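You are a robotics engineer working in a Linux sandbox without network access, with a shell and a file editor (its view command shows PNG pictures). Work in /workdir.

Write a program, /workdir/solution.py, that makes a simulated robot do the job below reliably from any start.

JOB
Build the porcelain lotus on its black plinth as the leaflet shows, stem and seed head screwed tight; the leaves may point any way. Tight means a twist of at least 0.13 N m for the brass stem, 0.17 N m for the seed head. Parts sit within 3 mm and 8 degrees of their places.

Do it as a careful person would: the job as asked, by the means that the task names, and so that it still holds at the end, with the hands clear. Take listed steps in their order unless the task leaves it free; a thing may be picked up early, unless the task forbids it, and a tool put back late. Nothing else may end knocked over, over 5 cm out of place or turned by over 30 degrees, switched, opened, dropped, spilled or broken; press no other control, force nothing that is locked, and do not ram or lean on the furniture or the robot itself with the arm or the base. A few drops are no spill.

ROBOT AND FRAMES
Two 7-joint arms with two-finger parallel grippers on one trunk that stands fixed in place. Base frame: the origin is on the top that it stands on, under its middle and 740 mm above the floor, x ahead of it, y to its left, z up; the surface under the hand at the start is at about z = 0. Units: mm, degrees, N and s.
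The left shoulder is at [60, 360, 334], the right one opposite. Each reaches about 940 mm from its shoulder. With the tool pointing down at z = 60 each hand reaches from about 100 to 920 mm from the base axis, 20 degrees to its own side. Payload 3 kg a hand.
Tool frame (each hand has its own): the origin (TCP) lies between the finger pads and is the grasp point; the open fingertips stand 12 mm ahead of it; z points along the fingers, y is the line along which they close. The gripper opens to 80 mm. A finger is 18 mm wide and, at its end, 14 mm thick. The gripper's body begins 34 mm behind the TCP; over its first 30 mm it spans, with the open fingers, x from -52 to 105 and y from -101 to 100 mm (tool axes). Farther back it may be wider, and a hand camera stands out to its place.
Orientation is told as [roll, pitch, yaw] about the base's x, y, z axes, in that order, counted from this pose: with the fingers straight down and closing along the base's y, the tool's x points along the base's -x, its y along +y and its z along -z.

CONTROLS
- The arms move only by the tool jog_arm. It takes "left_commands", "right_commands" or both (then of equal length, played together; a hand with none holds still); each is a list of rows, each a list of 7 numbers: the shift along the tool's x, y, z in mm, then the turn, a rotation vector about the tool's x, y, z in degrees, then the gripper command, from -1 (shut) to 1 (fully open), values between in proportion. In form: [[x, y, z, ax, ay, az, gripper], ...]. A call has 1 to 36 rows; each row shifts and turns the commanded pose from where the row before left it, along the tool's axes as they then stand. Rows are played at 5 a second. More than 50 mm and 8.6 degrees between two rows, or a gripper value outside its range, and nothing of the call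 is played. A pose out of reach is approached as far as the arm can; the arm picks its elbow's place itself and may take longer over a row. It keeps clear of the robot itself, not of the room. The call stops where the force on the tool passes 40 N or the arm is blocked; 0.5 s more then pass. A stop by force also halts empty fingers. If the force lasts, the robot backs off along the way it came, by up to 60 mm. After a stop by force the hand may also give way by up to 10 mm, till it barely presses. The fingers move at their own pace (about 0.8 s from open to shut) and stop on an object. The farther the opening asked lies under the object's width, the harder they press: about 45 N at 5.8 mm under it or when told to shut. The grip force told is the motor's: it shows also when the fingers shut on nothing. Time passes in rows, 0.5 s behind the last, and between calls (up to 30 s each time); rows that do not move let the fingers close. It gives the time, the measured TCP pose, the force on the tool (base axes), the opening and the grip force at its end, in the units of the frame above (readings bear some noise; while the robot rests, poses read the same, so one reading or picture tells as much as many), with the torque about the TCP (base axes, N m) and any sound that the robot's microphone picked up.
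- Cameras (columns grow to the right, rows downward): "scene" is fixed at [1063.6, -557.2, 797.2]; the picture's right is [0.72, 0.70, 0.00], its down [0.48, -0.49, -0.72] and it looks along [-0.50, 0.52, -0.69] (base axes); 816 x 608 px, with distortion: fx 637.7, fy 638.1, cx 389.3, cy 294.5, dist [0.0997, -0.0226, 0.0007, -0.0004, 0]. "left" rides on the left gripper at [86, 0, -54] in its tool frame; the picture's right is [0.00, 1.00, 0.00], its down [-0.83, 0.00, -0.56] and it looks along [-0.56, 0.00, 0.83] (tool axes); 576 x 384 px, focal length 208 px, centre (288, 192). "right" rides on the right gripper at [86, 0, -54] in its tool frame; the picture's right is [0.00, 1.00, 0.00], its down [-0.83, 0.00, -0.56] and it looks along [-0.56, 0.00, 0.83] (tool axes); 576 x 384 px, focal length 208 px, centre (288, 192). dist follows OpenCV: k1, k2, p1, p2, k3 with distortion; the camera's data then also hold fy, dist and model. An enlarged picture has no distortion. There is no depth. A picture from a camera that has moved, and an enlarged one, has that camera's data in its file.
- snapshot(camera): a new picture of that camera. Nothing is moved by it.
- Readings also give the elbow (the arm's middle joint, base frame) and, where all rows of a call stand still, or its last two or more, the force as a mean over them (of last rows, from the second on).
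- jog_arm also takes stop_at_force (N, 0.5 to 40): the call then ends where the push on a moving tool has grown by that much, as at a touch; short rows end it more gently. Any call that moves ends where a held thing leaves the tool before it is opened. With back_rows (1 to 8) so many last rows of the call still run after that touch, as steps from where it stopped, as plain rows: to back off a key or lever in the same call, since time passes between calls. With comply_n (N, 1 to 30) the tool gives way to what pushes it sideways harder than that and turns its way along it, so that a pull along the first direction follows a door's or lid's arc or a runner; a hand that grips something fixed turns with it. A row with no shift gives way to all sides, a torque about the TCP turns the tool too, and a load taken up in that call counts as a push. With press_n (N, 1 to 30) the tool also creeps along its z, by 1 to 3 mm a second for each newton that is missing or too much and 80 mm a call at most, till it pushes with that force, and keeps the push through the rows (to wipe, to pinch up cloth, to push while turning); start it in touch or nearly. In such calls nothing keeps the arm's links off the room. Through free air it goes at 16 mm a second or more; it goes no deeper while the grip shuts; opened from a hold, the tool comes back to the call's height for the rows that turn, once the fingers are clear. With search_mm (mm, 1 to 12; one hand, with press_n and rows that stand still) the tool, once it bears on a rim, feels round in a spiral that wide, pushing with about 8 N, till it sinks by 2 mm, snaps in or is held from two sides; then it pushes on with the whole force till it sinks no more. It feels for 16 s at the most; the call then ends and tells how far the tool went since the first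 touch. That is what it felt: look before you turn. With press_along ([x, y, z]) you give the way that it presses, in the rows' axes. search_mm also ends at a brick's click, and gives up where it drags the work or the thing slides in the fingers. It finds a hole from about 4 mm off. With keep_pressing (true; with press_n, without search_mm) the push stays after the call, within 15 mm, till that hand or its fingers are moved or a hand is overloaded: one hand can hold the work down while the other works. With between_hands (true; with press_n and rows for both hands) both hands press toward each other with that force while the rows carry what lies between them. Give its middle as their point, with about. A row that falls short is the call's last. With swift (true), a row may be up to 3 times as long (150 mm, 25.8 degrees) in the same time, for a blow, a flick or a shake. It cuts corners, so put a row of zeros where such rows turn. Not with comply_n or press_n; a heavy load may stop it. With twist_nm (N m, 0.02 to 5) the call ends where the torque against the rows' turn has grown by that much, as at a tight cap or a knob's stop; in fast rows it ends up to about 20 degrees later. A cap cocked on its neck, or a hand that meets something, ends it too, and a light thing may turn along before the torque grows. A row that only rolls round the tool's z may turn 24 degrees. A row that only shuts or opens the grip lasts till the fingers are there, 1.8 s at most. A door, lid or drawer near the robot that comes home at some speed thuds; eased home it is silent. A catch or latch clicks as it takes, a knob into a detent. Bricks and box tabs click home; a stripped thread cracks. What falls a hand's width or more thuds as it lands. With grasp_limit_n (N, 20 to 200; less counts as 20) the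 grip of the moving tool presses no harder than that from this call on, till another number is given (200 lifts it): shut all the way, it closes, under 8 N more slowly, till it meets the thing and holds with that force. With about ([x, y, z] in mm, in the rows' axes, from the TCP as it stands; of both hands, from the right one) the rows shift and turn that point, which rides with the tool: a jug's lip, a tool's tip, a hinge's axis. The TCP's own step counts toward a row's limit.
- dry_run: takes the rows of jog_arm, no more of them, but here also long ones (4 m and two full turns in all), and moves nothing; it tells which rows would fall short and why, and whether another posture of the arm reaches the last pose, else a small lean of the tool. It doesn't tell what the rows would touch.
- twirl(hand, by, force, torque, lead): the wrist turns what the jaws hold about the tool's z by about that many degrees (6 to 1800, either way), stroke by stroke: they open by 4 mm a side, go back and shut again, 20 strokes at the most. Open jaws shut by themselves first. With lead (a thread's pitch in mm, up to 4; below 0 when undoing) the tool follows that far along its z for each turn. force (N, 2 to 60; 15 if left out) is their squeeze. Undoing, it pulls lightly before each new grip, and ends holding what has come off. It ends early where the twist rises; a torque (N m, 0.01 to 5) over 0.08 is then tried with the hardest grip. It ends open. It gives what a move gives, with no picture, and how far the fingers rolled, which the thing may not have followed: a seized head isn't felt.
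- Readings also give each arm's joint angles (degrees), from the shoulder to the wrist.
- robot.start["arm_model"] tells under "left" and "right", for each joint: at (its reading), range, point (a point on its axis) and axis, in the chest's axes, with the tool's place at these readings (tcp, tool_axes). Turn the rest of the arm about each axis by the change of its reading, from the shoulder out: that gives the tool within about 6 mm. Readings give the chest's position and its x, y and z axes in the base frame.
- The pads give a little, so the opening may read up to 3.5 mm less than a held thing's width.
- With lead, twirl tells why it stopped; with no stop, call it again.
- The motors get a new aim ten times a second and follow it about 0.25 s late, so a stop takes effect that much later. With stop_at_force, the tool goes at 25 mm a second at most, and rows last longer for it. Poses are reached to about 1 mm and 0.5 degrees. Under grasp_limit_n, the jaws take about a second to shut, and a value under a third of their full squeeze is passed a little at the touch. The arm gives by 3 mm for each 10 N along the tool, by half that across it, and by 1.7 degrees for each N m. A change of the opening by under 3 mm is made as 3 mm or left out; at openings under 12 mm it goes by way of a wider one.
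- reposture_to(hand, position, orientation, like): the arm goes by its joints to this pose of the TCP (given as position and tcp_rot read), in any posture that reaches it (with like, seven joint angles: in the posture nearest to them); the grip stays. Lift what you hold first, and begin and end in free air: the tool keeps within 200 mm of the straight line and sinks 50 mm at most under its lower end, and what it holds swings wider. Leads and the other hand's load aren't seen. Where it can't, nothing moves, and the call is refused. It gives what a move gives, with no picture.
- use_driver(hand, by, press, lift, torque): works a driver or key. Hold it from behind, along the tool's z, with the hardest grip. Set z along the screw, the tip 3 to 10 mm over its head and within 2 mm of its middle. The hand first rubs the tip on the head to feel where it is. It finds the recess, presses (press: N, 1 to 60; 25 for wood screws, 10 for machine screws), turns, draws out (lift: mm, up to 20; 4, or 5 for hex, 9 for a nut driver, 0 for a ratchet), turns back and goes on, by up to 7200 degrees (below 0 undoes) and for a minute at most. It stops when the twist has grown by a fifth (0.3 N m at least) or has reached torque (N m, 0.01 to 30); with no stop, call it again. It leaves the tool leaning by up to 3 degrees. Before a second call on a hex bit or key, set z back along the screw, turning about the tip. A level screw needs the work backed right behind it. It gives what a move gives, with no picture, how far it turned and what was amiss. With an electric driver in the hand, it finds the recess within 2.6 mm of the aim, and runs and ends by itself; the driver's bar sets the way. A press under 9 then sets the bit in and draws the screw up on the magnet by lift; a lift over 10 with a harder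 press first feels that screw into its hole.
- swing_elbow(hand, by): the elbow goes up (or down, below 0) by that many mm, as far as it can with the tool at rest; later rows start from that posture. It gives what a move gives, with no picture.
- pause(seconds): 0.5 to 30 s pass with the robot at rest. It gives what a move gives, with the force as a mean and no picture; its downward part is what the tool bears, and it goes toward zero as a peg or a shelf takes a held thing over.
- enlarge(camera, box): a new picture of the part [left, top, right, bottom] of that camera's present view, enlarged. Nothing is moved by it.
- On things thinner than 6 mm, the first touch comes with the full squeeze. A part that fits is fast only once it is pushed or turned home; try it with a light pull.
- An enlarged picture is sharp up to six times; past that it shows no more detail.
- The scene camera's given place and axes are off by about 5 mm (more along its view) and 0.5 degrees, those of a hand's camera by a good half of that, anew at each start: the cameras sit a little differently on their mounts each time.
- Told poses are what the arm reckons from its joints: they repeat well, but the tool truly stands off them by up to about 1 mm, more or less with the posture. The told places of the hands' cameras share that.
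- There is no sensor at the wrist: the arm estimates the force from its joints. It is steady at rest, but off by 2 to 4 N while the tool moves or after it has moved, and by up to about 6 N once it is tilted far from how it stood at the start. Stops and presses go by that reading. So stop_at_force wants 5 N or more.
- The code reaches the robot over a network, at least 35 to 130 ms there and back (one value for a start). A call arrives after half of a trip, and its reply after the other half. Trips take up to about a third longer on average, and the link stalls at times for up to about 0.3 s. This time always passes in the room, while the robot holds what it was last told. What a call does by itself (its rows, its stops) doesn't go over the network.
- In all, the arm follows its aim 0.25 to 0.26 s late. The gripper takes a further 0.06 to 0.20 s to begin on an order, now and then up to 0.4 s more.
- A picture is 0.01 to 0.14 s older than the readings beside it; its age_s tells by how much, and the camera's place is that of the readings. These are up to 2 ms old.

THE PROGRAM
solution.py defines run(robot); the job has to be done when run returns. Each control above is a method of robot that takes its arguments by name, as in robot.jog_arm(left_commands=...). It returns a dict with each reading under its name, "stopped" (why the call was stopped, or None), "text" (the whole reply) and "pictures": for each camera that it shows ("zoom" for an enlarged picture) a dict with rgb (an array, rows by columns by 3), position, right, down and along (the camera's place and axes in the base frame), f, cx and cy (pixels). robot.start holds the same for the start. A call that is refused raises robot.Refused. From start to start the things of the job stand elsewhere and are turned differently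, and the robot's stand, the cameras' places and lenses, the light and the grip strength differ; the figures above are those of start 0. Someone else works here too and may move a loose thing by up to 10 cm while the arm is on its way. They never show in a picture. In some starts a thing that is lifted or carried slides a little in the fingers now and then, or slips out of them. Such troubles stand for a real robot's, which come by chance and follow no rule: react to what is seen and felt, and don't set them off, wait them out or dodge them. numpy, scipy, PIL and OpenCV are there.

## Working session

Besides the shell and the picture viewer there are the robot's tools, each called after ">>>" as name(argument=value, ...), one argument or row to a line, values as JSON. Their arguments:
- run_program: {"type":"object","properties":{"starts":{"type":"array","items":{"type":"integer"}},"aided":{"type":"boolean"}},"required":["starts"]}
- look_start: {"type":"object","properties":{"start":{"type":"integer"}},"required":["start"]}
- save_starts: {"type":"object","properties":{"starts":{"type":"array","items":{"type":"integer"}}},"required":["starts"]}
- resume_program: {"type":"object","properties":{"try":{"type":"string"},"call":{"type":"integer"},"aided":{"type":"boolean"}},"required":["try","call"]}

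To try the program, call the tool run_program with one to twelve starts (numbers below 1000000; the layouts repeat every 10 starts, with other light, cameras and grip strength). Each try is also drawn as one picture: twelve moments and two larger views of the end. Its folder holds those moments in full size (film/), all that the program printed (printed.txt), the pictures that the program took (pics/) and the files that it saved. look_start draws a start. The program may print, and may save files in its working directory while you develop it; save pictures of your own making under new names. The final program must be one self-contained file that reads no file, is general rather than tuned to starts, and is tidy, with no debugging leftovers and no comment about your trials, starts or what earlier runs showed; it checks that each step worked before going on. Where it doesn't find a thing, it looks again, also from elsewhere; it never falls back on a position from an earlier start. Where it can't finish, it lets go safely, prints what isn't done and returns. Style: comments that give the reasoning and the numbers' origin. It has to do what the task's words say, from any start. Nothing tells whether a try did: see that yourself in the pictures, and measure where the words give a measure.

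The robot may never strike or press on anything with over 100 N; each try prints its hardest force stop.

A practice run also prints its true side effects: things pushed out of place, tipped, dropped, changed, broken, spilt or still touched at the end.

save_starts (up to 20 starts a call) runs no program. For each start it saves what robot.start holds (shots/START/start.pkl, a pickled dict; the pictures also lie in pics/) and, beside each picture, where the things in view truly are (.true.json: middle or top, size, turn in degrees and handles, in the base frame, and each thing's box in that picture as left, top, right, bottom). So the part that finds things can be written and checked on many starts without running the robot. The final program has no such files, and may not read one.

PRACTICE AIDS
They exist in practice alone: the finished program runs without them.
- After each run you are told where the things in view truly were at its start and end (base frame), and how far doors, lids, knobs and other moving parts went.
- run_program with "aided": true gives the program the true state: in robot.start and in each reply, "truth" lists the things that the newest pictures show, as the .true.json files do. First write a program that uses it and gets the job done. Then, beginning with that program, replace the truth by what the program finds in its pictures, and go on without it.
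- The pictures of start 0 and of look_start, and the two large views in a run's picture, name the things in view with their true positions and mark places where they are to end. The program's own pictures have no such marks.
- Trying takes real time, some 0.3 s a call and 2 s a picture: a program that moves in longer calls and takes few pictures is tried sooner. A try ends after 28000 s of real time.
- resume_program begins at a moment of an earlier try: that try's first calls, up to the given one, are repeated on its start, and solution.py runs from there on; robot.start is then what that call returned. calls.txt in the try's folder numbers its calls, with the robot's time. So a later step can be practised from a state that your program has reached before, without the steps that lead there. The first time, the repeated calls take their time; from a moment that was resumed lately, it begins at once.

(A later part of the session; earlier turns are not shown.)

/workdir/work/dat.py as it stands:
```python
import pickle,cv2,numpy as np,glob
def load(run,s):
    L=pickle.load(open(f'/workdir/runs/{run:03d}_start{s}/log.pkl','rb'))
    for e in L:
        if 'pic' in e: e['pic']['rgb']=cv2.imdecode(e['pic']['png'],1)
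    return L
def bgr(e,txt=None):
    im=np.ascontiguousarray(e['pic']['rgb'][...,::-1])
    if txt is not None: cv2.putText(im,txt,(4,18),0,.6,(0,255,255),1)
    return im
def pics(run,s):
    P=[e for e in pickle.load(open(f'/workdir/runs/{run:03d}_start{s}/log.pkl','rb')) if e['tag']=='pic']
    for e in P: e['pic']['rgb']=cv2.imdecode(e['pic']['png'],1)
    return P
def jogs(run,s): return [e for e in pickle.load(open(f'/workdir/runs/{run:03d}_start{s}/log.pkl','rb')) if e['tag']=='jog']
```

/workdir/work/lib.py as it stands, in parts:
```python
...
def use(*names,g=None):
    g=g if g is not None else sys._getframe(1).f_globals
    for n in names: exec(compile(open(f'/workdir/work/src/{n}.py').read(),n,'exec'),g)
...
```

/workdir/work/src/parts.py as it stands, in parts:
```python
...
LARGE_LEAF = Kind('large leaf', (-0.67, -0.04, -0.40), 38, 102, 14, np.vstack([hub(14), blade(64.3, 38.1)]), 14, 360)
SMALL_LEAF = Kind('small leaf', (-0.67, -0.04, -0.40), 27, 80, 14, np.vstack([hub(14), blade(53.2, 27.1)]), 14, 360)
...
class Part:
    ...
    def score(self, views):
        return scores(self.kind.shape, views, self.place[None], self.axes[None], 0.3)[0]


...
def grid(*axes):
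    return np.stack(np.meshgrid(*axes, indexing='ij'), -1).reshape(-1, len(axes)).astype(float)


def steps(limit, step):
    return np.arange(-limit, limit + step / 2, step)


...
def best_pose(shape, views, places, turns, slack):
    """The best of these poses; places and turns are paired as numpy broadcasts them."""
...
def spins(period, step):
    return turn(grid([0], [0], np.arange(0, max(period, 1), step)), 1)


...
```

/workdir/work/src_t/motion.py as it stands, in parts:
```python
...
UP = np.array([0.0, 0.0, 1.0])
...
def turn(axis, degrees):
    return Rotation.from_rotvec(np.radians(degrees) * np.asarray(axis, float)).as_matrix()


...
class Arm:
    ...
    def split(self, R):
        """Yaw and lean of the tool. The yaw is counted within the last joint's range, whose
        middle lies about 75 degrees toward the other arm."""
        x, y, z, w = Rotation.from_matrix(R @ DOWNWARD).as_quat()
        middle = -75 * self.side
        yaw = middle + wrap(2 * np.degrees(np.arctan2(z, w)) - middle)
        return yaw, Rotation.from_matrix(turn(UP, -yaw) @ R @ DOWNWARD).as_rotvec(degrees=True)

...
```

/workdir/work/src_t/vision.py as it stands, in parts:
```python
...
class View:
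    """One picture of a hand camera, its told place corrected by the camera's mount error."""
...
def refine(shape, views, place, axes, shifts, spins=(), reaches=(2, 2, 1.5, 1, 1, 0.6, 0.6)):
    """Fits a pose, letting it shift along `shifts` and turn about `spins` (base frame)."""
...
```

```bash
cd /workdir/work; cat st_slip.py; cat st_slide.py; cat jl.py; cat lib.py; python st_slip.py 22 | tail -70
```

```text
import sys,glob,re
from dat import *
np.set_printoptions(suppress=True, precision=0, linewidth=220)
for d in sorted(glob.glob('../runs/0*_start*/log.pkl')):
    run,s=map(int,re.search(r'(\d+)_start(\d+)',d).groups())
    if run<int(sys.argv[1]): continue
    L=pickle.load(open(d,'rb')); t0=None; step=None; n=0; path=0
    for i,e in enumerate(L):
        if e['tag']=='pic': step=e.get('step'); continue
        if e['tag']!='jog': continue
        h=e['hand']; r=e['r']; p=np.array(r[h+'_position'])
        if e['ctx']=='pick_up' and 'grasp_limit_n' in e['opts']: t0,p0,h0,path,last=e['clock'],p,h,0,p; n+=1; continue
        if t0 and h==h0:
            path+=np.linalg.norm(p-last); last=p
            if e['rows'][0][6]>-.99: t0=None
            elif r[h+'_width']<3 or 'left the tool' in (r['stopped'] or ''):
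                nxt=[x for x in L[i:] if x['tag']=='pic'][:1]
                key={'stem':'brass','large leaf':'large','small leaf':'small lotus','wide ring':'wide p','smallest ring':'smallest'}.get(step[1],step[1].split()[0])
                T=[(t['centre'],t['tilt']) for x in [x for x in L[i:] if x['tag']=='pic'][:6] for t in (x['truth'] or []) if key in t['name']][-1:]
                print(run,s,step,'pick',n,e['ctx'],f"{e['clock']-t0:.1f}s path {path:.0f} from",p0,'at',p,T); t0=None
import sys,glob,re
from dat import *
from scipy.spatial.transform import Rotation
np.set_printoptions(suppress=True, precision=1, linewidth=220)
D=np.diag([-1.,1,-1]); KEY={'stem':'brass','large leaf':'large','small leaf':'small lotus','wide ring':'wide p','smallest ring':'smallest','bead':'bead'}
tot={}
for d in sorted(glob.glob('../runs/0*_start*/log.pkl')):
    run,s=map(int,re.search(r'(\d+)_start(\d+)',d).groups())
    if run<int(sys.argv[1]): continue
    L=pickle.load(open(d,'rb')); truth=None; ref=None; out=[]
    for e in L:
        if e['tag']=='pic':
            if e['ctx'].endswith('line_up'): truth=e['truth']; step=e['step']
            if e['ctx'].endswith('look_in_hand') and ref is not None:
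                T=[t for t in e['truth'] if key in t['name']]
                if not T: continue
                t=min(T,key=lambda t:np.linalg.norm(np.array(t['centre'])-e['p']))
                rel=e['R'].T@(np.array(t['centre'])-e['p']); dd=rel-ref; ref=rel
                if np.linalg.norm(dd)>2.6: out.append(f"{step[1]} {e['clock']-t0:.0f}s {dd}")
        elif e['tag']=='jog' and e['ctx']=='pick_up' and e['rows'][0][6]<-.99 and not np.any(np.array(e['rows'])[:,:6]) and truth:
            h=e['hand']; p=np.array(e['r'][h+'_position']); R=Rotation.from_euler('xyz',e['r'][h+'_tcp_rot'],degrees=True).as_matrix()@D
            key=KEY.get(step[1],step[1].split()[0]); T=[t for t in truth if key in t['name']]
            if not T: ref=None; continue
            t=min(T,key=lambda t:np.linalg.norm(np.array(t['centre'])-p)); ref=R.T@(np.array(t['centre'])-p); t0=e['clock']
    print(run,s,' | '.join(out)[:260])
import sys; from dat import *
np.set_printoptions(suppress=True, precision=1, linewidth=200)
run,s,t0,t1=int(sys.argv[1]),int(sys.argv[2]),float(sys.argv[3]),float(sys.argv[4])
for e in jogs(run,s):
    if t0<=e['clock']<=t1:
        h=e['hand'];r=e['r']; rows=np.array(e['rows'])
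        print(f"{e['clock']:6.1f}",e['ctx'][:10],h[0],len(rows),rows[:,:6].sum(0),round((rows[-1,6]+1)*40,1),e['opts'] or '', '->',r[h+'_position'],r[h+'_tcp_rot'],'F',r[h+'_force'],r[h+'_width'],(r['stopped'] or '')[-30:])
import sys,os; sys.path.insert(0,'/workdir/work')
from dat import *; from mont import mont
def use(*names,g=None):
    g=g if g is not None else sys._getframe(1).f_globals
    for n in names: exec(compile(open(f'/workdir/work/src/{n}.py').read(),n,'exec'),g)
def draw(g,view,shape,p,R,crop=None,im=None,col=(0,255,0)):
    im=np.ascontiguousarray(np.uint8(view.rgb)[...,::-1]) if im is None else im
    px,n,f=g['trace'](shape,view,p[None],R[None])
    for u,ok in zip(px[0],f[0]):
        if ok and abs(u).max()<3000: cv2.circle(im,tuple(np.int32(u*16)),16,col,-1,cv2.LINE_AA,4)
    if crop:
        c=px[0].mean(0); h=int(max(np.ptp(px[0],axis=0).max()*.5*crop,20)); im=cv2.getRectSubPix(im,(2*h,2*h),(float(c[0]),float(c[1])))
    return im
25 2011 (10, 'seed head') pick 16 pick_up 1.8s path 21 from [374. 253.  30.] at [375. 253.  51.] [([367.0, 245.0, 23.0], 90)]
25 2015 (11, 'sepal ring') pick 11  8.2s path 746 from [ 654. -203.   28.] at [ 394. -395.   54.] [([549.0, -442.0, 10.0], 14)]
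25 2015 (16, 'sepal ring') pick 16  8.7s path 653 from [ 464. -162.   23.] at [ 656. -212.   34.] [([549.0, -442.0, 10.0], 14)]
25 2015 (17, 'sepal ring') pick 17  5.9s path 427 from [ 667. -209.   26.] at [ 492. -303.  255.] [([549.0, -442.0, 10.0], 14)]
27 3012 (0, 'stem') pick 4 thread 45.6s path 653 from [442. 305.  23.] at [473.  39. 141.] [([514.0, 148.0, 29.0], 100)]
29 125 (4, 'small leaf') pick 5 pick_up 2.5s path 126 from [ 510. -286.   28.] at [ 510. -285.  154.] [([507.0, -312.0, 17.0], 0)]
30 4011 (23, 'seed head') pick 16 pick_up 1.8s path 17 from [634. 402.  32.] at [636. 402.  50.] [([626.0, 393.0, 23.0], 90)]
31 4028 (2, 'large leaf') pick 3 pick_up 2.4s path 138 from [ 610. -281.   27.] at [ 609. -282.  165.] [([609.0, -306.0, 17.0], 0)]
```

```bash
cd /workdir/work && grep -h "SETBACK.*slipped" ../runs/0{2[0-9],3[0-9]}_start*/log.txt | sed 's/.*SETBACK in//' | sort | uniq -c; grep "SETBACK.*slipped" ../runs/0{2[0-9],3[0-9]}_start*/log.txt | grep -i "ring" | sed 's/..\/runs\///'; grep -c "picked.*ring" ../runs/0{2[0-9],3[0-9]}_start*/log.txt | awk -F: '{s+=$2} END {print s}'; grep -h "picked" ../runs/0{2[0-9],3[0-9]}_start*/log.txt | awk '{print $3,$4,$5}' | sed 's/\[.*//; s/picked //' | sort | uniq -c | sort -rn | head -20
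```

```text
      1  approach the narrow ring slipped out
      1  approach the widest ring slipped out
      1  pick_up the large leaf slipped out
      6  pick_up the narrow ring slipped out
      2  pick_up the seed head slipped out
      1  pick_up the small leaf slipped out
      1  pick_up the smallest ring slipped out
      5  pick_up the wide ring slipped out
      5  pick_up the widest ring slipped out
      7  thread the bead slipped out
      1  thread the large leaf slipped out
      8  thread the narrow ring slipped out
      8  thread the seed head slipped out
      8  thread the sepal ring slipped out
      1  thread the small leaf slipped out
      7  thread the smallest ring slipped out
      4  thread the stem slipped out
      8  thread the wide ring slipped out
      8  thread the widest ring slipped out
020_start52/log.txt:[ 520.0] SETBACK in approach the narrow ring slipped out
020_start58/log.txt:[ 576.5] SETBACK in pick_up the narrow ring slipped out
021_start1000/log.txt:[ 715.8] SETBACK in thread the sepal ring slipped out
021_start1000/log.txt:[ 797.3] SETBACK in thread the widest ring slipped out
021_start1000/log.txt:[ 847.3] SETBACK in thread the wide ring slipped out
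021_start1000/log.txt:[1130.7] SETBACK in thread the narrow ring slipped out
021_start1001/log.txt:[ 584.5] SETBACK in thread the sepal ring slipped out
021_start1001/log.txt:[ 658.7] SETBACK in pick_up the widest ring slipped out
021_start1001/log.txt:[ 704.5] SETBACK in thread the widest ring slipped out
021_start1001/log.txt:[1239.7] SETBACK in thread the wide ring slipped out
021_start1001/log.txt:[1347.7] SETBACK in thread the narrow ring slipped out
021_start1001/log.txt:[1435.2] SETBACK in thread the smallest ring slipped out
021_start1002/log.txt:[ 542.7] SETBACK in thread the sepal ring slipped out
021_start1002/log.txt:[ 622.6] SETBACK in thread the widest ring slipped out
021_start1002/log.txt:[ 704.9] SETBACK in thread the wide ring slipped out
021_start1002/log.txt:[ 790.1] SETBACK in thread the narrow ring slipped out
021_start1002/log.txt:[1057.8] SETBACK in thread the smallest ring slipped out
021_start1003/log.txt:[ 644.9] SETBACK in thread the sepal ring slipped out
021_start1003/log.txt:[ 736.3] SETBACK in thread the widest ring slipped out
021_start1003/log.txt:[ 864.4] SETBACK in thread the wide ring slipped out
021_start1003/log.txt:[ 949.9] SETBACK in thread the narrow ring slipped out
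021_start1003/log.txt:[1069.9] SETBACK in thread the smallest ring slipped out
021_start1003/log.txt:[1101.4] SETBACK in pick_up the smallest ring slipped out
021_start1004/log.txt:[ 465.2] SETBACK in thread the sepal ring slipped out
021_start1004/log.txt:[ 546.4] SETBACK in thread the widest ring slipped out
021_start1004/log.txt:[ 692.6] SETBACK in thread the wide ring slipped out
021_start1004/log.txt:[ 796.5] SETBACK in thread the narrow ring slipped out
021_start1004/log.txt:[ 967.2] SETBACK in thread the smallest ring slipped out
021_start1005/log.txt:[ 420.8] SETBACK in thread the sepal ring slipped out
021_start1005/log.txt:[ 651.2] SETBACK in thread the widest ring slipped out
021_start1005/log.txt:[ 763.4] SETBACK in pick_up the wide ring slipped out
021_start1005/log.txt:[ 804.1] SETBACK in thread the wide ring slipped out
021_start1005/log.txt:[ 889.3] SETBACK in thread the narrow ring slipped out
021_start1005/log.txt:[ 925.3] SETBACK in pick_up the narrow ring slipped out
021_start1005/log.txt:[1016.9] SETBACK in thread the smallest ring slipped out
021_start1006/log.txt:[ 447.0] SETBACK in thread the sepal ring slipped out
021_start1006/log.txt:[ 527.0] SETBACK in thread the widest ring slipped out
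021_start1006/log.txt:[ 666.9] SETBACK in thread the wide ring slipped out
021_start1006/log.txt:[ 706.1] SETBACK in pick_up the wide ring slipped out
021_start1006/log.txt:[ 792.7] SETBACK in pick_up the narrow ring slipped out
021_start1006/log.txt:[ 838.0] SETBACK in thread the narrow ring slipped out
021_start1006/log.txt:[ 973.9] SETBACK in thread the smallest ring slipped out
021_start1007/log.txt:[ 452.2] SETBACK in thread the sepal ring slipped out
021_start1007/log.txt:[ 535.0] SETBACK in thread the widest ring slipped out
021_start1007/log.txt:[ 617.9] SETBACK in thread the wide ring slipped out
021_start1007/log.txt:[ 754.0] SETBACK in thread the narrow ring slipped out
021_start1007/log.txt:[ 863.8] SETBACK in thread the smallest ring slipped out
022_start71/log.txt:[ 541.4] SETBACK in pick_up the narrow ring slipped out
022_start77/log.txt:[ 524.6] SETBACK in pick_up the wide ring slipped out
024_start2001/log.txt:[ 681.4] SETBACK in pick_up the wide ring slipped out
024_start2004/log.txt:[ 803.5] SETBACK in pick_up the wide ring slipped out
025_start2010/log.txt:[ 129.3] SETBACK in pick_up the widest ring slipped out
025_start2010/log.txt:[ 424.9] SETBACK in pick_up the widest ring slipped out
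029_start122/log.txt:[ 458.5] SETBACK in pick_up the widest ring slipped out
029_start125/log.txt:[ 511.1] SETBACK in pick_up the widest ring slipped out
031_start139/log.txt:[ 572.5] SETBACK in pick_up the narrow ring slipped out
031_start139/log.txt:[ 618.3] SETBACK in pick_up the narrow ring slipped out
031_start4028/log.txt:[ 573.2] SETBACK in approach the widest ring slipped out
462
    265 bead 
    133 seed head
    123 stem 
    107 large leaf
     96 wide ring
     92 sepal ring
     91 narrow ring
     89 widest ring
     81 small leaf
     80 smallest ring
     29 seed head 
      8 smallest ring 
      4 narrow ring 
      2 wide ring 
```

```bash
cd /workdir/work && python st_slide.py 29 | tail -50
```

```text
29 120 wide ring 5s [-2.1  1.4  0.7]
29 121 
29 122 
29 123 
29 124 small leaf 6s [-1.   0.9  2.2]
29 125 wide ring 6s [-0.5 -0.5  5.1]
29 126 large leaf 6s [-0.3 -1.3  2.8]
29 127 
29 128 
29 129 large leaf 6s [-2.1  0.7  2.4]
29 137 
29 138 
30 4000 small leaf 6s [-1.9 -0.7  3.1] | wide ring 5s [0.2 0.9 6.6]
30 4001 seed head 4s [ 0.2 -1.4  2.4]
30 4002 
30 4004 
30 4005 wide ring 5s [-0.7 -0.6  6.5] | seed head 9s [-2.2 -2.9  0.9]
30 4006 
30 4009 
30 4011 
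31 130 
31 131 
31 132 
31 133 sepal ring 6s [ 0.5 -0.   5. ] | widest ring 6s [0.5 0.9 6.6]
31 134 narrow ring 6s [ 0.  -0.1  5.6]
31 135 bead 5s [-3.2 -0.7  2.6]
31 136 
31 139 sepal ring 8s [-0.9 -0.7  6.2]
31 4025 wide ring 5s [ 0.2 -0.7  6.7]
31 4026 
31 4027 
31 4028 sepal ring 6s [ 0.1 -0.9  5. ]
```

```bash
cd /workdir/work && cat > st_bowl.py <<'E'
import sys,glob,re
from dat import *
from scipy.spatial.transform import Rotation
np.set_printoptions(suppress=True, precision=1, linewidth=220)
D=np.diag([-1.,1,-1]); KEY={'wide ring':'wide p','widest ring':'widest','narrow ring':'narrow'}
H={'wide ring':39,'widest ring':43,'narrow ring':32}; PER={'wide ring':45,'widest ring':45,'narrow ring':360/7}
rows=[]
for d in sorted(glob.glob('../runs/0*_start*/log.pkl')):
    run,s=map(int,re.search(r'(\d+)_start(\d+)',d).groups())
    if run<22: continue
    L=pickle.load(open(d,'rb')); truth=None; cur=None; step=None; prev=None
    for e in L:
        if e['tag']=='pic':
            if e['ctx'].endswith('line_up'): truth=e['truth']; step=e['step']; cur=None
            if e['ctx'].endswith('look_in_hand') and cur is not None and e['truth']:
                T=[t for t in e['truth'] if KEY[cur['kind']] in t['name']]
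                if T:
                    rel=e['R'].T@(np.array(T[0]['centre'])-e['p']); cur['slide']=(rel-cur['ref'])[2]
        elif e['tag']=='jog' and step and step[1] in KEY and truth:
            h=e['hand']; r=e['r']
            if e['ctx']=='pick_up' and e['rows'][0][6]<-.99 and not np.any(np.array(e['rows'])[:,:6]) and 'grasp_limit_n' not in e['opts']:
                p=np.array(r[h+'_position']); R=Rotation.from_euler('xyz',r[h+'_tcp_rot'],degrees=True).as_matrix()@D
                T=[t for t in truth if KEY[step[1]] in t['name']]
                if not T: continue
                t=T[0]; ref=R.T@(np.array(t['centre'])-p)
                yaw=np.degrees(np.arctan2(R[1,1],R[0,1]))
                cur=dict(run=run,s=s,kind=step[1],ref=ref,h=ref[2]+H[step[1]]/2,rel=(yaw-t['yaw'])%PER[step[1]],tilt=t['tilt'],pitch=np.degrees(np.arccos(-R[2,2])),slide=0,drop=0,hand=h,F=r[h+'_force'][2],w=r[h+'_width'],gf=r[h+'_grasp_force'],t0=e['clock'],stop=bool(prev['r']['stopped']),pf=prev['r'][h+'_force'][2])
                rows.append(cur)
            elif cur and h==cur['hand'] and e['rows'][0][6]<-.99 and (r[h+'_width']<3 or 'left the tool' in (r['stopped'] or '')) and not cur['drop']:
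                cur['drop']=(round(e['clock']-cur['t0'],1), round(r[h+'_position'][2]))
            elif cur and h==cur['hand'] and e['rows'][0][6]>-.99 and e['ctx']!='pick_up': cur=None
            prev=e
pickle.dump(rows,open('bowl.pkl','wb'))
for k in KEY:
    R=[r for r in rows if r['kind']==k and r['tilt']<3 and r['pitch']<3]
    print(k,len(R),'of',len([r for r in rows if r['kind']==k]))
    for a in np.arange(0,PER[k],PER[k]/8):
        S=[r['h'] for r in R if a<=r['rel']<a+PER[k]/8]
        if S: print(f'   rel {a:4.0f} n {len(S):2d} h {np.mean(S):.1f} sd {np.std(S):.1f}')
for r in rows:
    if r['drop'] or abs(r['slide'])>2.5: print(r['run'],r['s'],r['kind'],r['hand'],f"h {r['h']:.1f} rel {r['rel']:.0f} tilt {r['tilt']} pitch {r['pitch']:.0f} slide {r['slide']:.1f} gf {r['gf']} F {r['F']} stop {r['stop']}",r['drop'])
E
python st_bowl.py
```

```text
wide ring 62 of 74
   rel    0 n  1 h 18.9 sd 0.0
   rel   11 n  2 h 19.4 sd 0.4
   rel   17 n  1 h 19.9 sd 0.0
   rel   22 n  1 h 19.2 sd 0.0
   rel   28 n 12 h 19.4 sd 0.2
   rel   34 n 43 h 19.2 sd 0.3
   rel   39 n  2 h 19.0 sd 0.3
widest ring 46 of 70
   rel    6 n  5 h 18.8 sd 0.3
   rel   11 n  1 h 18.8 sd 0.0
   rel   17 n 15 h 19.2 sd 0.1
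   rel   22 n  1 h 19.3 sd 0.0
   rel   28 n  6 h 18.8 sd 0.1
   rel   34 n  7 h 18.9 sd 0.2
   rel   39 n 11 h 18.7 sd 0.3
narrow ring 55 of 75
   rel    0 n 14 h 20.5 sd 0.3
   rel    6 n  7 h 20.2 sd 0.5
   rel   13 n  4 h 20.4 sd 0.3
   rel   19 n  1 h 19.9 sd 0.0
   rel   26 n  5 h 19.8 sd 0.3
   rel   32 n  7 h 20.2 sd 0.5
   rel   39 n  5 h 20.2 sd 0.1
   rel   45 n 12 h 20.2 sd 0.5
22 71 narrow ring left h 20.7 rel 47 tilt 0 pitch 0 slide 0.0 gf 34.4 F 2.3 stop True (2.6, 240)
22 77 wide ring left h 19.6 rel 35 tilt 0 pitch 0 slide 0.0 gf 26.2 F 0.6 stop True (1.1, 44)
24 2001 wide ring left h 19.1 rel 34 tilt 0 pitch 0 slide 4.3 gf 25.1 F 1.9 stop True 0
24 2001 wide ring left h 19.9 rel 21 tilt 21 pitch 21 slide 0.0 gf 25.3 F 1.1 stop True (2.4, 185)
24 2001 wide ring left h 18.8 rel 33 tilt 25 pitch 25 slide 2.6 gf 25.2 F 1.4 stop True 0
24 2002 narrow ring left h 20.8 rel 1 tilt 0 pitch 0 slide 5.0 gf 39.2 F 0.0 stop True 0
24 2004 wide ring left h 18.7 rel 41 tilt 0 pitch 0 slide 4.5 gf 23.0 F -1.0 stop True (10.6, 60)
24 2004 wide ring left h 19.0 rel 12 tilt 0 pitch 0 slide 0.0 gf 22.9 F 0.2 stop True (2.8, 239)
24 2006 wide ring left h 19.3 rel 29 tilt 0 pitch 0 slide 225.2 gf 35.4 F -0.3 stop True 0
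24 2006 widest ring left h 18.9 rel 30 tilt 0 pitch 0 slide 225.6 gf 36.4 F -0.2 stop True 0
24 88 wide ring left h 19.6 rel 33 tilt 0 pitch 0 slide 6.7 gf 35.6 F 0.7 stop True 0
25 2010 widest ring left h 18.7 rel 42 tilt 0 pitch 0 slide 0.0 gf 22.0 F 1.6 stop True (2.7, 208)
25 2010 widest ring left h 19.2 rel 4 tilt 15 pitch 14 slide 0.0 gf 22.2 F 2.0 stop True (2.2, 142)
25 2010 widest ring left h 21.5 rel 28 tilt 21 pitch 14 slide 3.7 gf 21.4 F 0.8 stop True 0
25 2017 widest ring left h 19.8 rel 33 tilt 21 pitch 19 slide 215.5 gf 44.1 F 0.3 stop True 0
29 122 widest ring left h 19.1 rel 11 tilt 0 pitch 0 slide 0.0 gf 42.6 F 1.9 stop True (2.5, 186)
29 125 widest ring left h 19.2 rel 22 tilt 0 pitch 0 slide 0.0 gf 35.9 F 0.0 stop True (3.1, 255)
29 125 wide ring left h 19.0 rel 34 tilt 0 pitch 0 slide 5.5 gf 36.2 F 0.2 stop True 0
30 4000 wide ring left h 19.3 rel 36 tilt 0 pitch 0 slide 6.9 gf 31.7 F 2.8 stop True 0
30 4005 wide ring left h 19.4 rel 34 tilt 0 pitch 0 slide 6.3 gf 32.1 F 0.3 stop True 0
31 133 widest ring left h 18.5 rel 42 tilt 0 pitch 0 slide 6.4 gf 37.4 F -0.2 stop True 0
31 134 narrow ring left h 20.0 rel 43 tilt 0 pitch 0 slide 6.0 gf 36.6 F 0.8 stop True 0
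31 139 narrow ring left h 19.9 rel 31 tilt 0 pitch 0 slide 0.0 gf 32.2 F 2.2 stop True (2.7, 187)
31 139 narrow ring left h 19.8 rel 50 tilt 0 pitch 0 slide 0.0 gf 30.8 F 0.9 stop True (2.7, 219)
31 4025 wide ring left h 18.8 rel 34 tilt 0 pitch 0 slide 5.9 gf 43.7 F -0.9 stop True 0
31 4028 widest ring left h 18.7 rel 37 tilt 0 pitch 0 slide 0.0 gf 33.8 F 2.4 stop True (6.1, 249)
```

```bash
cd /workdir/work && sed -n '/== 2 large/,/== 3/p' ../runs/031_start4026/log.txt | cut -c1-210 | head -60
```

```text
[ 219.1] == 2 large leaf elbows [[150.1, -341.0, 646.9], [165.0, 355.9, 643.1]]
[ 221.3]   #32 fit_plinth 0.74 plinth [470.7   40.95   0.  ] ax [ 0.   0.  57.3] yaw -0.2 TRUE [470.0, 40.0, 21.0] yaw 90.0 tilt 0
[ 221.3]   #32 fit_plinth 0.74 plinth [470.7   40.78   0.  ] ax [ 0.   0.  57.3] yaw -0.2 TRUE [470.0, 40.0, 21.0] yaw 90.0 tilt 0
[ 221.3]   #32 fit_plinth 0.74 plinth [470.7   40.95   0.  ] ax [ 0.   0.  57.3] yaw -0.2 TRUE [470.0, 40.0, 21.0] yaw 90.0 tilt 0
[ 227.2]   #34 recognise large leaf at [ 606.   -294.33   20.  ] 0.78 large leaf [ 610.61 -229.76   10.  ] ax [ 0.  -0.  57.3] yaw -92.5 TRUE [609.0, -276.0, 17.0] yaw -92.0 tilt 0
[ 227.2]   grasp right [ 610.61 -229.76   27.5 ] -72 [-0. 40. -0.] out [0. 0. 0.]
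[ 234.2]   #35 line_up 0.69 large leaf [ 609.82 -230.87   10.  ] ax [ 0.  -0.  57.3] yaw -92.0 TRUE [609.0, -276.0, 17.0] yaw -92.0 tilt 0
[ 242.1]     picked large leaf [-11.6   -0.    13.51] ax [ 36.75   0.   -43.96] yaw -19.1 w 17.1 26.1
[ 245.5]   #36 post [469.93  40.38   0.  ] plinth [470.7   40.95   0.  ]
[ 245.5]   #37 look_in_hand 0.66 leaf's hub [528.23  61.62 224.5 ] ax [-0.71 -0.61 57.29] yaw -0.3 TRUE [574.0, 61.0, 231.0] yaw 0.0 tilt 0
[ 245.5]     held large leaf [-11.27  -0.    12.79] ax [ 37.4    0.   -43.42] yaw -19.1 w 17.1
[ 247.6]   #38 look_in_hand 0.70 leaf's hub [469.95  39.35 222.51] ax [ 0.51  0.45 57.3 ] yaw 0.4 TRUE [516.0, 40.0, 228.0] yaw 1.0 tilt 1
[ 247.6]     held large leaf [-11.3   -0.    12.91] ax [ 36.91   0.   -43.84] yaw -19.1 w 17.1
[ 255.6]   threaded base [470.69  40.54 102.24] lowest 102.1 tcp [470.3  40.4 119.4] 20 [-0.  39.8  0. ] [0.4, -1.7, 3.2]
[ 260.8] ALL inspect lotus_plin:21/90/0 large_lotu:87/2/4 stem_bead:55/91/0 brass_stem:121/-157/0
[ 260.8]   #39 fit_plinth 0.66 plinth [469.63  39.81   0.  ] ax [ 0.   0.  57.3] yaw 89.9 TRUE [470.0, 40.0, 21.0] yaw 90.0 tilt 0
[ 260.8]   #39 fit_plinth 0.66 plinth [469.63  39.82   0.  ] ax [ 0.   0.  57.3] yaw -0.1 TRUE [470.0, 40.0, 21.0] yaw 90.0 tilt 0
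[ 260.8]   #39 fit_plinth 0.66 plinth [469.63  39.81   0.  ] ax [ 0.   0.  57.3] yaw 89.9 TRUE [470.0, 40.0, 21.0] yaw 90.0 tilt 0
[ 260.8]   #39 inspect 0.50 large leaf [469.97  39.81  81.8 ] ax [ 0.   0.  57.3] yaw -1.5 TRUE [516.0, 41.0, 87.0] yaw 2.0 tilt 4
[ 263.3]   grasp right [469.97  39.81  99.3 ] -1 [-0. 40.  0.] out [0. 0. 0.]
[ 268.9]   #42 line_up 0.38 large leaf [470.87  39.84  81.8 ] ax [ 0.   0.  57.3] yaw -2.4 TRUE [516.0, 41.0, 87.0] yaw 2.0 tilt 4
[ 272.1]    jog pick_up right stopped in row 1 (right hand): the force on the tool changed [] [] [480.3, 40.1, 110.6] [-1.2, -1.1, 1.6] 31.6
[ 273.3] SETBACK in pick_up something is in the way to the large leaf
[ 280.4] ALL inspect lotus_plin:21/90/0 large_lotu:68/-2/5 stem_bead:55/91/0 brass_stem:121/-157/0
[ 280.4]   #43 fit_plinth 0.64 plinth [470.09  40.17   0.  ] ax [ 0.   0.  57.3] yaw -0.1 TRUE [470.0, 40.0, 21.0] yaw 90.0 tilt 0
[ 280.4]   #43 fit_plinth 0.64 plinth [470.09  40.17   0.  ] ax [ 0.   0.  57.3] yaw 89.9 TRUE [470.0, 40.0, 21.0] yaw 90.0 tilt 0
[ 280.4]   #43 fit_plinth 0.64 plinth [470.09  40.17   0.  ] ax [ 0.   0.  57.3] yaw 89.9 TRUE [470.0, 40.0, 21.0] yaw 90.0 tilt 0
[ 280.4]   #43 inspect 0.48 large leaf [470.17  40.17  59.29] ax [ 0.   0.  57.3] yaw -2.8 TRUE [516.0, 39.0, 68.0] yaw -2.0 tilt 5
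[ 283.0]   grasp right [470.17  40.17  76.79] -33 [ 0. 40. -0.] out [0. 0. 0.]
[ 290.3]   #46 line_up 0.48 large leaf [470.61  40.01  59.29] ax [ 0.   0.  57.3] yaw -2.3 TRUE [516.0, 39.0, 68.0] yaw -2.0 tilt 5
[ 292.6]    jog pick_up right stopped in row 1 (right hand): the force on the tool passed  [] [] [493.6, 27.8, 112.8] [-1.2, -0.8, 0.6] 32.3
[ 292.6] SETBACK in pick_up the right hand did not get through: stopped in row 1 (right hand): the force on the tool passed its limit at 45 N (the readings are from after the stop); the commanded pose is now th
[ 301.4] ALL inspect lotus_plin:21/90/0 large_lotu:68/-2/5 stem_bead:55/91/0 brass_stem:121/-157/0
[ 301.4]   #47 fit_plinth 0.63 plinth [470.02  39.78   0.  ] ax [ 0.   0.  57.3] yaw -0.3 TRUE [470.0, 40.0, 21.0] yaw 90.0 tilt 0
[ 301.4]   #47 fit_plinth 0.63 plinth [470.02  39.77   0.  ] ax [ 0.   0.  57.3] yaw 89.7 TRUE [470.0, 40.0, 21.0] yaw 90.0 tilt 0
[ 301.4]   #47 fit_plinth 0.63 plinth [470.02  39.77   0.  ] ax [ 0.   0.  57.3] yaw 89.7 TRUE [470.0, 40.0, 21.0] yaw 90.0 tilt 0
[ 301.4]   #47 inspect 0.51 large leaf [470.91  39.77  64.38] ax [ 0.   0.  57.3] yaw -5.9 TRUE [516.0, 38.0, 68.0] yaw -2.0 tilt 5
[ 301.4] == 3 bead elbows [[148.0, -341.9, 648.1], [165.0, 355.9, 643.1]]
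```

```bash
cd /workdir/work && grep -h -A3 "ALL inspect" ../runs/0{29,30,31}_start*/log.txt | grep "inspect.*leaf \[" | awk '{k=$5; gsub(/[][]/," "); print}' | python -c "
import sys,re,numpy as np
R={}
for l in sys.stdin:
    m=re.search(r'inspect ([\d.]+) (\w+) leaf +(\S+) +(\S+) +(\S+)',l)
    if m: R.setdefault(m[2],[]).append((float(m[1]),float(m[5])))
for k,v in R.items():
    v=np.array(v); print(k,len(v)); print(np.sort(v[:,1]).round(1)); print(np.sort(v[:,0]))
"; grep -h "threaded base" -B12 ../runs/0{29,30,31}_start*/log.txt | grep -A3 "held large leaf" | grep "threaded" | cut -c1-170 | head -12
```

```text
[ 258.9]   threaded base [470.79 -11.01 103.61] lowest 102.7 tcp [470.5 -11.1 120.2] 10 [-0.  39.8  0. ] [5.2, -3.0, 3.8]
[ 254.8]   threaded base [469.74 -10.88 103.5 ] lowest 102.9 tcp [468.6 -11.1 120.8] 10 [ 0.33 40.1  -0.  ] [5.8, 1.9, 1.5]
[ 257.9]   threaded base [470.39  40.09 103.99] lowest 103.6 tcp [469.5  39.7 120.5] 20 [ 0.25 39.8   0.  ] [1.7, 0.6, -1.4]
[ 255.3]   threaded base [469.44 -10.87 102.06] lowest 101.9 tcp [468.3 -11.  119.4] 10 [-0.33 40.3  -0.  ] [3.1, -0.6, 1.6]
[ 246.8]   threaded base [470.81 -10.12 103.29] lowest 103.6 tcp [469.8 -10.3 119.8] 10 [-0.  39.4  0. ] [2.8, -0.7, 1.5]
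[ 263.7]   threaded base [471.19 -11.98 103.27] lowest 103.1 tcp [470.6 -12.1 120.3] 11 [ 0.08 39.8   0.  ] [2.8, 1.5, 0.9]
[ 268.2]   threaded base [470.03  39.59 160.19] lowest 159.3 tcp [468.6  38.9 177.1] 29 [-0.6 36.8  0. ] [3.9, 2.0, 2.3]
[ 261.1]   threaded base [470.38 -10.7  104.51] lowest 103.7 tcp [470.3 -10.8 120.1] 20 [ 0.08 39.8   0.  ] [3.2, 0.1, 1.6]
[ 298.2]   threaded base [470.65 -11.3  103.99] lowest 103.7 tcp [469.5 -11.5 120.4] 10 [ 0.17 40.2  -0.  ] [2.6, -2.8, 1.8]
[ 246.3]   threaded base [470.59 -10.75 159.64] lowest 159.5 tcp [470.  -10.9 176.3] 10 [ 0.26 36.1   0.  ] [2.0, -1.4, -1.2]
[ 277.4]   threaded base [472.53 -13.44 101.53] lowest 101.7 tcp [472.3 -13.5 119.1] 11 [ 0.25 39.9   0.  ] [0.1, 1.5, 1.5]
[ 284.1]   threaded base [470.56  -9.29 101.68] lowest 101.4 tcp [470.4  -9.4 119.6] 20 [-0.25 40.2   0.  ] [1.0, -0.1, 1.4]
```

```bash
cd /workdir/work && python - <<'E'
import glob,re,numpy as np
np.set_printoptions(linewidth=200,suppress=True)
R={}
for f in glob.glob('../runs/0[23][0-9]_start*/log.txt'):
    if int(f.split('/')[2][:3])<22: continue
    for l in open(f):
        m=re.search(r'#\d+ (?:inspect|on_stem) ([\d.]+) ([a-z ]+?) \[ *(\S+) +(\S+) +([\d.]+) *\].*TRUE \[(\S+), (\S+), (\S+)\] yaw \S+ tilt (\d+)',l)
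        if m: R.setdefault(m[2],[]).append((float(m[1]),float(m[5]),float(m[8]),int(m[9])))
for k,v in R.items():
    v=np.array(v); v=v[v[:,0]>0.36]; print(k,len(v))
    for zt in sorted(set(v[:,2])):
        w=v[v[:,2]==zt]
        if len(w)>0: print('   true',zt,'n',len(w),'z',w[:,1].min(),np.median(w[:,1]).round(1),w[:,1].max(),'score',w[:,0].min(),np.median(w[:,0]),'tilt',sorted(set(w[:,3])))
E
```

```text
stem 54
   true 121.0 n 54 z 30.44 30.9 31.81 score 0.61 0.69 tilt [np.float64(0.0)]
bead 147
   true 55.0 n 50 z 45.2 46.2 47.39 score 0.46 0.53 tilt [np.float64(0.0)]
   true 88.0 n 49 z 78.06 78.7 79.54 score 0.47 0.5 tilt [np.float64(4.0), np.float64(5.0), np.float64(176.0)]
   true 120.0 n 48 z 108.85 110.7 111.23 score 0.5 0.55 tilt [np.float64(4.0)]
large leaf 59
   true 68.0 n 50 z 59.03 64.0 64.88 score 0.44 0.5 tilt [np.float64(4.0), np.float64(5.0)]
   true 69.0 n 8 z 60.06 64.0 64.83 score 0.49 0.515 tilt [np.float64(4.0)]
   true 87.0 n 1 z 81.8 81.8 81.8 score 0.5 0.5 tilt [np.float64(4.0)]
small leaf 51
   true 101.0 n 47 z 91.77 95.9 96.75 score 0.48 0.54 tilt [np.float64(4.0), np.float64(5.0)]
   true 102.0 n 3 z 93.5 96.2 96.6 score 0.49 0.53 tilt [np.float64(4.0), np.float64(5.0)]
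   true 189.0 n 1 z 185.66 185.7 185.66 score 0.4 0.4 tilt [np.float64(5.0)]
sepal ring 48
   true 135.0 n 48 z 127.1 128.6 129.53 score 0.52 0.59 tilt [np.float64(4.0)]
widest ring 47
   true 162.0 n 47 z 138.0 139.5 140.95 score 0.42 0.58 tilt [np.float64(3.0), np.float64(4.0)]
wide ring 47
   true 175.0 n 47 z 152.96 154.6 155.51 score 0.51 0.62 tilt [np.float64(3.0), np.float64(4.0)]
narrow ring 46
   true 186.0 n 43 z 168.32 169.8 172.26 score 0.43 0.52 tilt [np.float64(3.0), np.float64(4.0)]
   true 187.0 n 3 z 170.19 171.2 171.18 score 0.52 0.52 tilt [np.float64(4.0)]
smallest ring 46
   true 197.0 n 46 z 182.85 185.3 186.9 score 0.43 0.5 tilt [np.float64(3.0), np.float64(4.0)]
seed head 46
   true 213.0 n 45 z 198.61 200.0 200.85 score 0.66 0.75 tilt [np.float64(0.0)]
   true 220.0 n 1 z 207.59 207.6 207.59 score 0.77 0.77 tilt [np.float64(0.0)]
```

```bash
cd /workdir/work && cat dat.py; cat t_lf2.py | head -30; nproc
```

```text
import pickle,cv2,numpy as np,glob
def load(run,s):
    L=pickle.load(open(f'/workdir/runs/{run:03d}_start{s}/log.pkl','rb'))
    for e in L:
        if 'pic' in e: e['pic']['rgb']=cv2.imdecode(e['pic']['png'],1)
    return L
def bgr(e,txt=None):
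    im=np.ascontiguousarray(e['pic']['rgb'][...,::-1])
    if txt is not None: cv2.putText(im,txt,(4,18),0,.6,(0,255,255),1)
    return im
def pics(run,s):
    P=[e for e in pickle.load(open(f'/workdir/runs/{run:03d}_start{s}/log.pkl','rb')) if e['tag']=='pic']
    for e in P: e['pic']['rgb']=cv2.imdecode(e['pic']['png'],1)
    return P
def jogs(run,s): return [e for e in pickle.load(open(f'/workdir/runs/{run:03d}_start{s}/log.pkl','rb')) if e['tag']=='jog']
from lib import *
import glob,re
from multiprocessing import Pool
cv2.setNumThreads(1)
G={}
for v in ('src_v10','src'):
    G[v]={'__name__':'__main__'}
    for n in ('motion','vision','parts'): exec(compile(open(f'{v}/{n}.py').read(),n,'exec'),G[v])
def one(d):
    m=re.search(r'(\d+)_start(\d+)',d); run,s=int(m[1]),int(m[2])
    try: P=pics(run,s)
    except Exception: return []
    out=[]
    for l in open(d+'/log.txt'):
        m=re.search(r'#(\d+) recognise (.*? leaf) at \[(.*?)\] ([\d.]+)',l)
        if not m: continue
        n=int(m[1]); spot=np.array([[float(v) for v in m[3].split()]])
        if n>=len(P): continue
        sv=[e for e in P[:n] if e['ctx'].endswith('survey') and e['hand']==P[n]['hand']][-1]
        T={t['name'][:5]:t for t in P[n]['truth'] or [] if 'lotus leaf' in t['name']}
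        for name in {m[2],'large leaf'}:
            res=[]
            for v,g in G.items():
                k=[k for k in g['KINDS'] if k.name==name][0]
                table=g['table_colour'](g['View'](sv['pic'],sv['mount']))
                views=[g['View'](P[i]['pic'],P[i]['mount']) for i in (n-1,n)]
                sc,p=g['recognise'](k,views,spot,table)
                if sc<=.36: res.append('none'); continue
                t=T.get(name[:5]); c=p.place+p.axes[:,0]*(46.5 if name[0]=='l' else 35.5)
                res.append('right' if t and np.hypot(*(c-t['centre'])[:2])<7 else 'WRONG')
2
```

```bash
cd /workdir/work && cat > t_sag.py <<'E'
from lib import *
import glob,re
cv2.setNumThreads(1)
use('motion','vision','parts')
np.set_printoptions(linewidth=200,suppress=True,precision=2)
res={}
for d in sorted(glob.glob('../runs/03[01]_start*'))+sorted(glob.glob('../runs/029_start*')):
    m=re.search(r'(\d+)_start(\d+)',d); run,s=int(m[1]),int(m[2])
    P=pics(run,s); pl=None
    for l in open(d+'/log.txt'):
        m=re.search(r'fit_plinth [\d.]+ plinth \[(.*?)\]',l)
        if m: pl=np.array([float(v) for v in m[1].split()])
        m=re.search(r'#(\d+) inspect ([\d.]+) (.*? leaf) \[(.*?)\].*TRUE \[(.*?)\]',l)
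        if not m: continue
        kind=LARGE_LEAF if 'large' in m[3] else SMALL_LEAF; level=64 if kind is LARGE_LEAF else 96
        e=P[int(m[1])]; view=View(e['pic'],e['mount'])
        places = pl + grid(steps(1, 1), [0], np.arange(level-6,211,1.5))[:, None]
        pose = best_pose(kind.shape[::2], [view], places, spins(kind.period, 4) @ turn([0,1,0],4.5), 1.2)
        pose = refine(kind.shape, [view], *pose, np.eye(3)[::2], UP)
        p=Part(kind,*pose); p2=Part(kind,*refine(kind.shape, [view], *pose, np.eye(3)[::2], np.eye(3)))
        res.setdefault(kind.name,[]).append((float(m[5].split(',')[2]),float(m[4].split()[2]),float(m[2]),p.place[2],p.score([view]),p2.place[2],p2.score([view]),p2.tilt))
for k,v in res.items():
    v=np.array(v); print(k,len(v)); ok=v[:,0]<np.median(v[:,0])+3
    print(v[ok].min(0)); print(np.median(v[ok],0)); print(v[ok].max(0)); print(v[~ok])
E
time python t_sag.py
```

```text
large leaf 47
[17.   57.73  0.21 62.68  0.19 62.22  0.19  3.98]
[68.   63.95  0.5  64.68  0.59 64.74  0.6   5.04]
[ 69.   208.     0.57 199.05   0.64 199.16   0.64   5.8 ]
[[87.   81.8   0.5  82.3   0.6  82.18  0.61  4.82]]
small leaf 37
[17.   89.43  0.24 94.3   0.22 94.15  0.23  3.16]
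[101.    96.09   0.54  96.61   0.59  95.84   0.59   4.74]
[102.   209.93   0.58 209.03   0.62 208.93   0.62   5.33]
[[189.   185.66   0.4  186.15   0.42 186.07   0.46   4.98]]
real	0m38.191s
user	0m37.458s
sys	0m0.728s
```

```bash
cd /workdir/work && sed -i 's/ok=v\[:,0\]<np.median(v\[:,0\])+3/ok=abs(v[:,0]-np.median(v[:,0]))<3/' t_sag.py && python t_sag.py
```

```text
large leaf 47
[68.   59.03  0.44 62.68  0.54 62.22  0.54  3.98]
[68.   63.85  0.5  64.56  0.59 64.71  0.6   5.04]
[69.   64.83  0.57 65.74  0.64 65.82  0.64  5.8 ]
[[ 17.   178.16   0.24 185.48   0.27 185.48   0.28   4.43]
 [ 17.   208.     0.28 185.6    0.23 185.6    0.21   5.04]
 [ 87.    81.8    0.5   82.3    0.6   82.18   0.61   4.82]
 [ 17.    57.73   0.23 199.     0.19 198.93   0.19   5.28]
 [ 17.   198.17   0.21 199.05   0.23 199.16   0.23   4.95]
 [ 17.   199.2    0.23 184.82   0.28 184.79   0.27   4.85]
 [ 17.   198.71   0.25 198.49   0.27 198.43   0.32   5.07]]
small leaf 37
[101.    91.77   0.48  94.3    0.51  94.15   0.52   3.66]
[101.    96.05   0.54  96.5    0.6   95.81   0.59   4.74]
[102.    96.72   0.58  97.1    0.62  96.72   0.62   5.33]
[[189.   185.66   0.4  186.15   0.42 186.07   0.46   4.98]
 [ 17.   178.33   0.25 200.14   0.22 199.84   0.23   3.16]
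 [ 17.   197.92   0.24 190.57   0.23 190.88   0.23   4.98]
 [ 17.    89.43   0.29 186.59   0.27 187.11   0.28   4.98]
 [ 17.   209.93   0.29 209.03   0.23 208.93   0.26   4.39]]
```

```bash
cd /workdir/work && grep -n "bead" ../runs/031_start4027/log.txt | cut -c1-200 | head -24; grep -n -B4 "in the way to the bead" ../runs/031_start4028/log.txt | cut -c1-200 | head -20
```

```text
46:[ 167.0] == 1 bead elbows [[140.0, -348.1, 650.0], [163.9, 356.0, 643.8]]
50:[ 174.5]   #24 recognise bead at [ 404.   -440.44   20.  ] 0.46 bead [ 410.45 -445.07    9.  ] ax [-57.19   3.43  -0.  ] yaw 176.7 TRUE [403.0, -445.0, 9.0] yaw -5.0 tilt 90
52:[ 182.0]   #25 line_up 0.49 bead [ 410.53 -442.41   -1.  ] ax [-57.23   2.76  -0.  ] yaw 177.4 TRUE [403.0, -445.0, 9.0] yaw -5.0 tilt 90
54:[ 186.7] SETBACK in pick_up something is in the way to the bead
59:[ 196.2]   #26 inspect 0.22 bead [467.97  -9.11  40.87] ax [ 0.   0.  57.3] yaw 0.0 TRUE [490.0, -220.0, 19.0] yaw 90.0 tilt 0
64:[ 200.7]   #27 inspect 0.22 bead [466.84 -11.3   41.24] ax [ 0.   0.  57.3] yaw 0.0 TRUE [490.0, -220.0, 19.0] yaw 90.0 tilt 0
68:[ 208.8]   #32 recognise bead at [ 468.   -406.74   20.  ] 0.67 bead [ 469.81 -404.8    10.  ] ax [ 0.   0.  57.3] yaw -0.0 TRUE [471.0, -406.0, 19.0] yaw -91.0 tilt 0
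70:[ 214.9]   #33 line_up 0.68 bead [ 470.92 -406.12   10.  ] ax [ 0.   0.  57.3] yaw -0.0 TRUE [471.0, -406.0, 19.0] yaw -91.0 tilt 0
71:[ 225.0]     picked bead [-12.39   0.12  13.62] ax [ 36.91  -0.38 -43.83] yaw 38.9 w 17.1 24.1
73:[ 228.1]   #35 look_in_hand 0.67 bead [519.07 -39.6  224.42] ax [-0.39 -0.54 57.3 ] yaw 7.8 TRUE [518.0, -39.0, 234.0] yaw -84.0 tilt 1
74:[ 228.1]     held bead [-12.76   0.12  13.01] ax [ 37.03  -0.38 -43.73] yaw 38.9 w 17.1
75:[ 230.1]   #36 look_in_hand 0.68 bead [469.7   -9.81 222.99] ax [ 0.31 -0.16 57.31] yaw 7.7 TRUE [469.0, -9.0, 232.0] yaw -84.0 tilt 0
76:[ 230.1]     held bead [-12.86   0.12  13.15] ax [ 36.68  -0.38 -44.04] yaw 38.9 w 17.1
78:[ 243.7] ALL inspect lotus_plin:21/90/0 stem_bead:55/-99/0 brass_stem:121/-158/0
82:[ 243.7]   #37 inspect 0.53 bead [469.08  -8.98  45.88] ax [ 0.   0.  57.3] yaw 0.0 TRUE [470.0, -10.0, 55.0] yaw -99.0 tilt 0
97:[ 286.6] ALL inspect lotus_plin:21/90/0 large_lotu:68/-3/5 stem_bead:55/-99/0 brass_stem:121/-158/0
106:[ 306.6] ALL inspect lotus_plin:21/90/0 large_lotu:68/-3/5 stem_bead:55/-99/0 brass_stem:121/-158/0
114:[ 323.7] ALL inspect lotus_plin:21/90/0 large_lotu:68/-3/5 stem_bead:55/-99/0 brass_stem:121/-158/0
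123:[ 341.2] ALL inspect lotus_plin:21/90/0 large_lotu:68/-3/5 stem_bead:55/-99/0 brass_stem:121/-158/0
132:[ 360.3] ALL inspect lotus_plin:21/90/0 large_lotu:68/-3/5 stem_bead:55/-99/0 brass_stem:121/-158/0
141:[ 379.1] ALL inspect lotus_plin:21/90/0 large_lotu:68/-3/5 stem_bead:55/-99/0 brass_stem:121/-157/0
150:[ 398.7] ALL inspect lotus_plin:21/90/0 large_lotu:68/-3/5 stem_bead:55/-99/0 brass_stem:121/-157/0
159:[ 415.9] ALL inspect lotus_plin:21/90/0 large_lotu:68/-3/5 stem_bead:55/-99/0 brass_stem:121/-157/0
54-[ 195.7]   #26 line_up 0.46 bead [ 415.62 -431.13   -1.  ] ax [57.19 -3.49 -0.  ] yaw -3.6 TRUE [423.0, -434.0, 9.0] yaw 176.0 tilt 90
55-[ 198.7]   grasp right [ 424.6  -431.68    6.5 ] -93 [ 0. 45. -0.] out [0. 0. 0.]
56-[ 202.3]   #27 line_up 0.49 bead [ 412.4  -428.35  -11.  ] ax [57.19 -3.42  0.  ] yaw -3.4 TRUE [423.0, -434.0, 9.0] yaw 176.0 tilt 90
57-[ 205.4]    jog pick_up right stopped in row 1 (right hand): the force on the tool changed [] [] [420.3, -447.9, 15.1] [2.0, -2.1, -0.2] 32.3
58:[ 206.4] SETBACK in pick_up something is in the way to the bead
```

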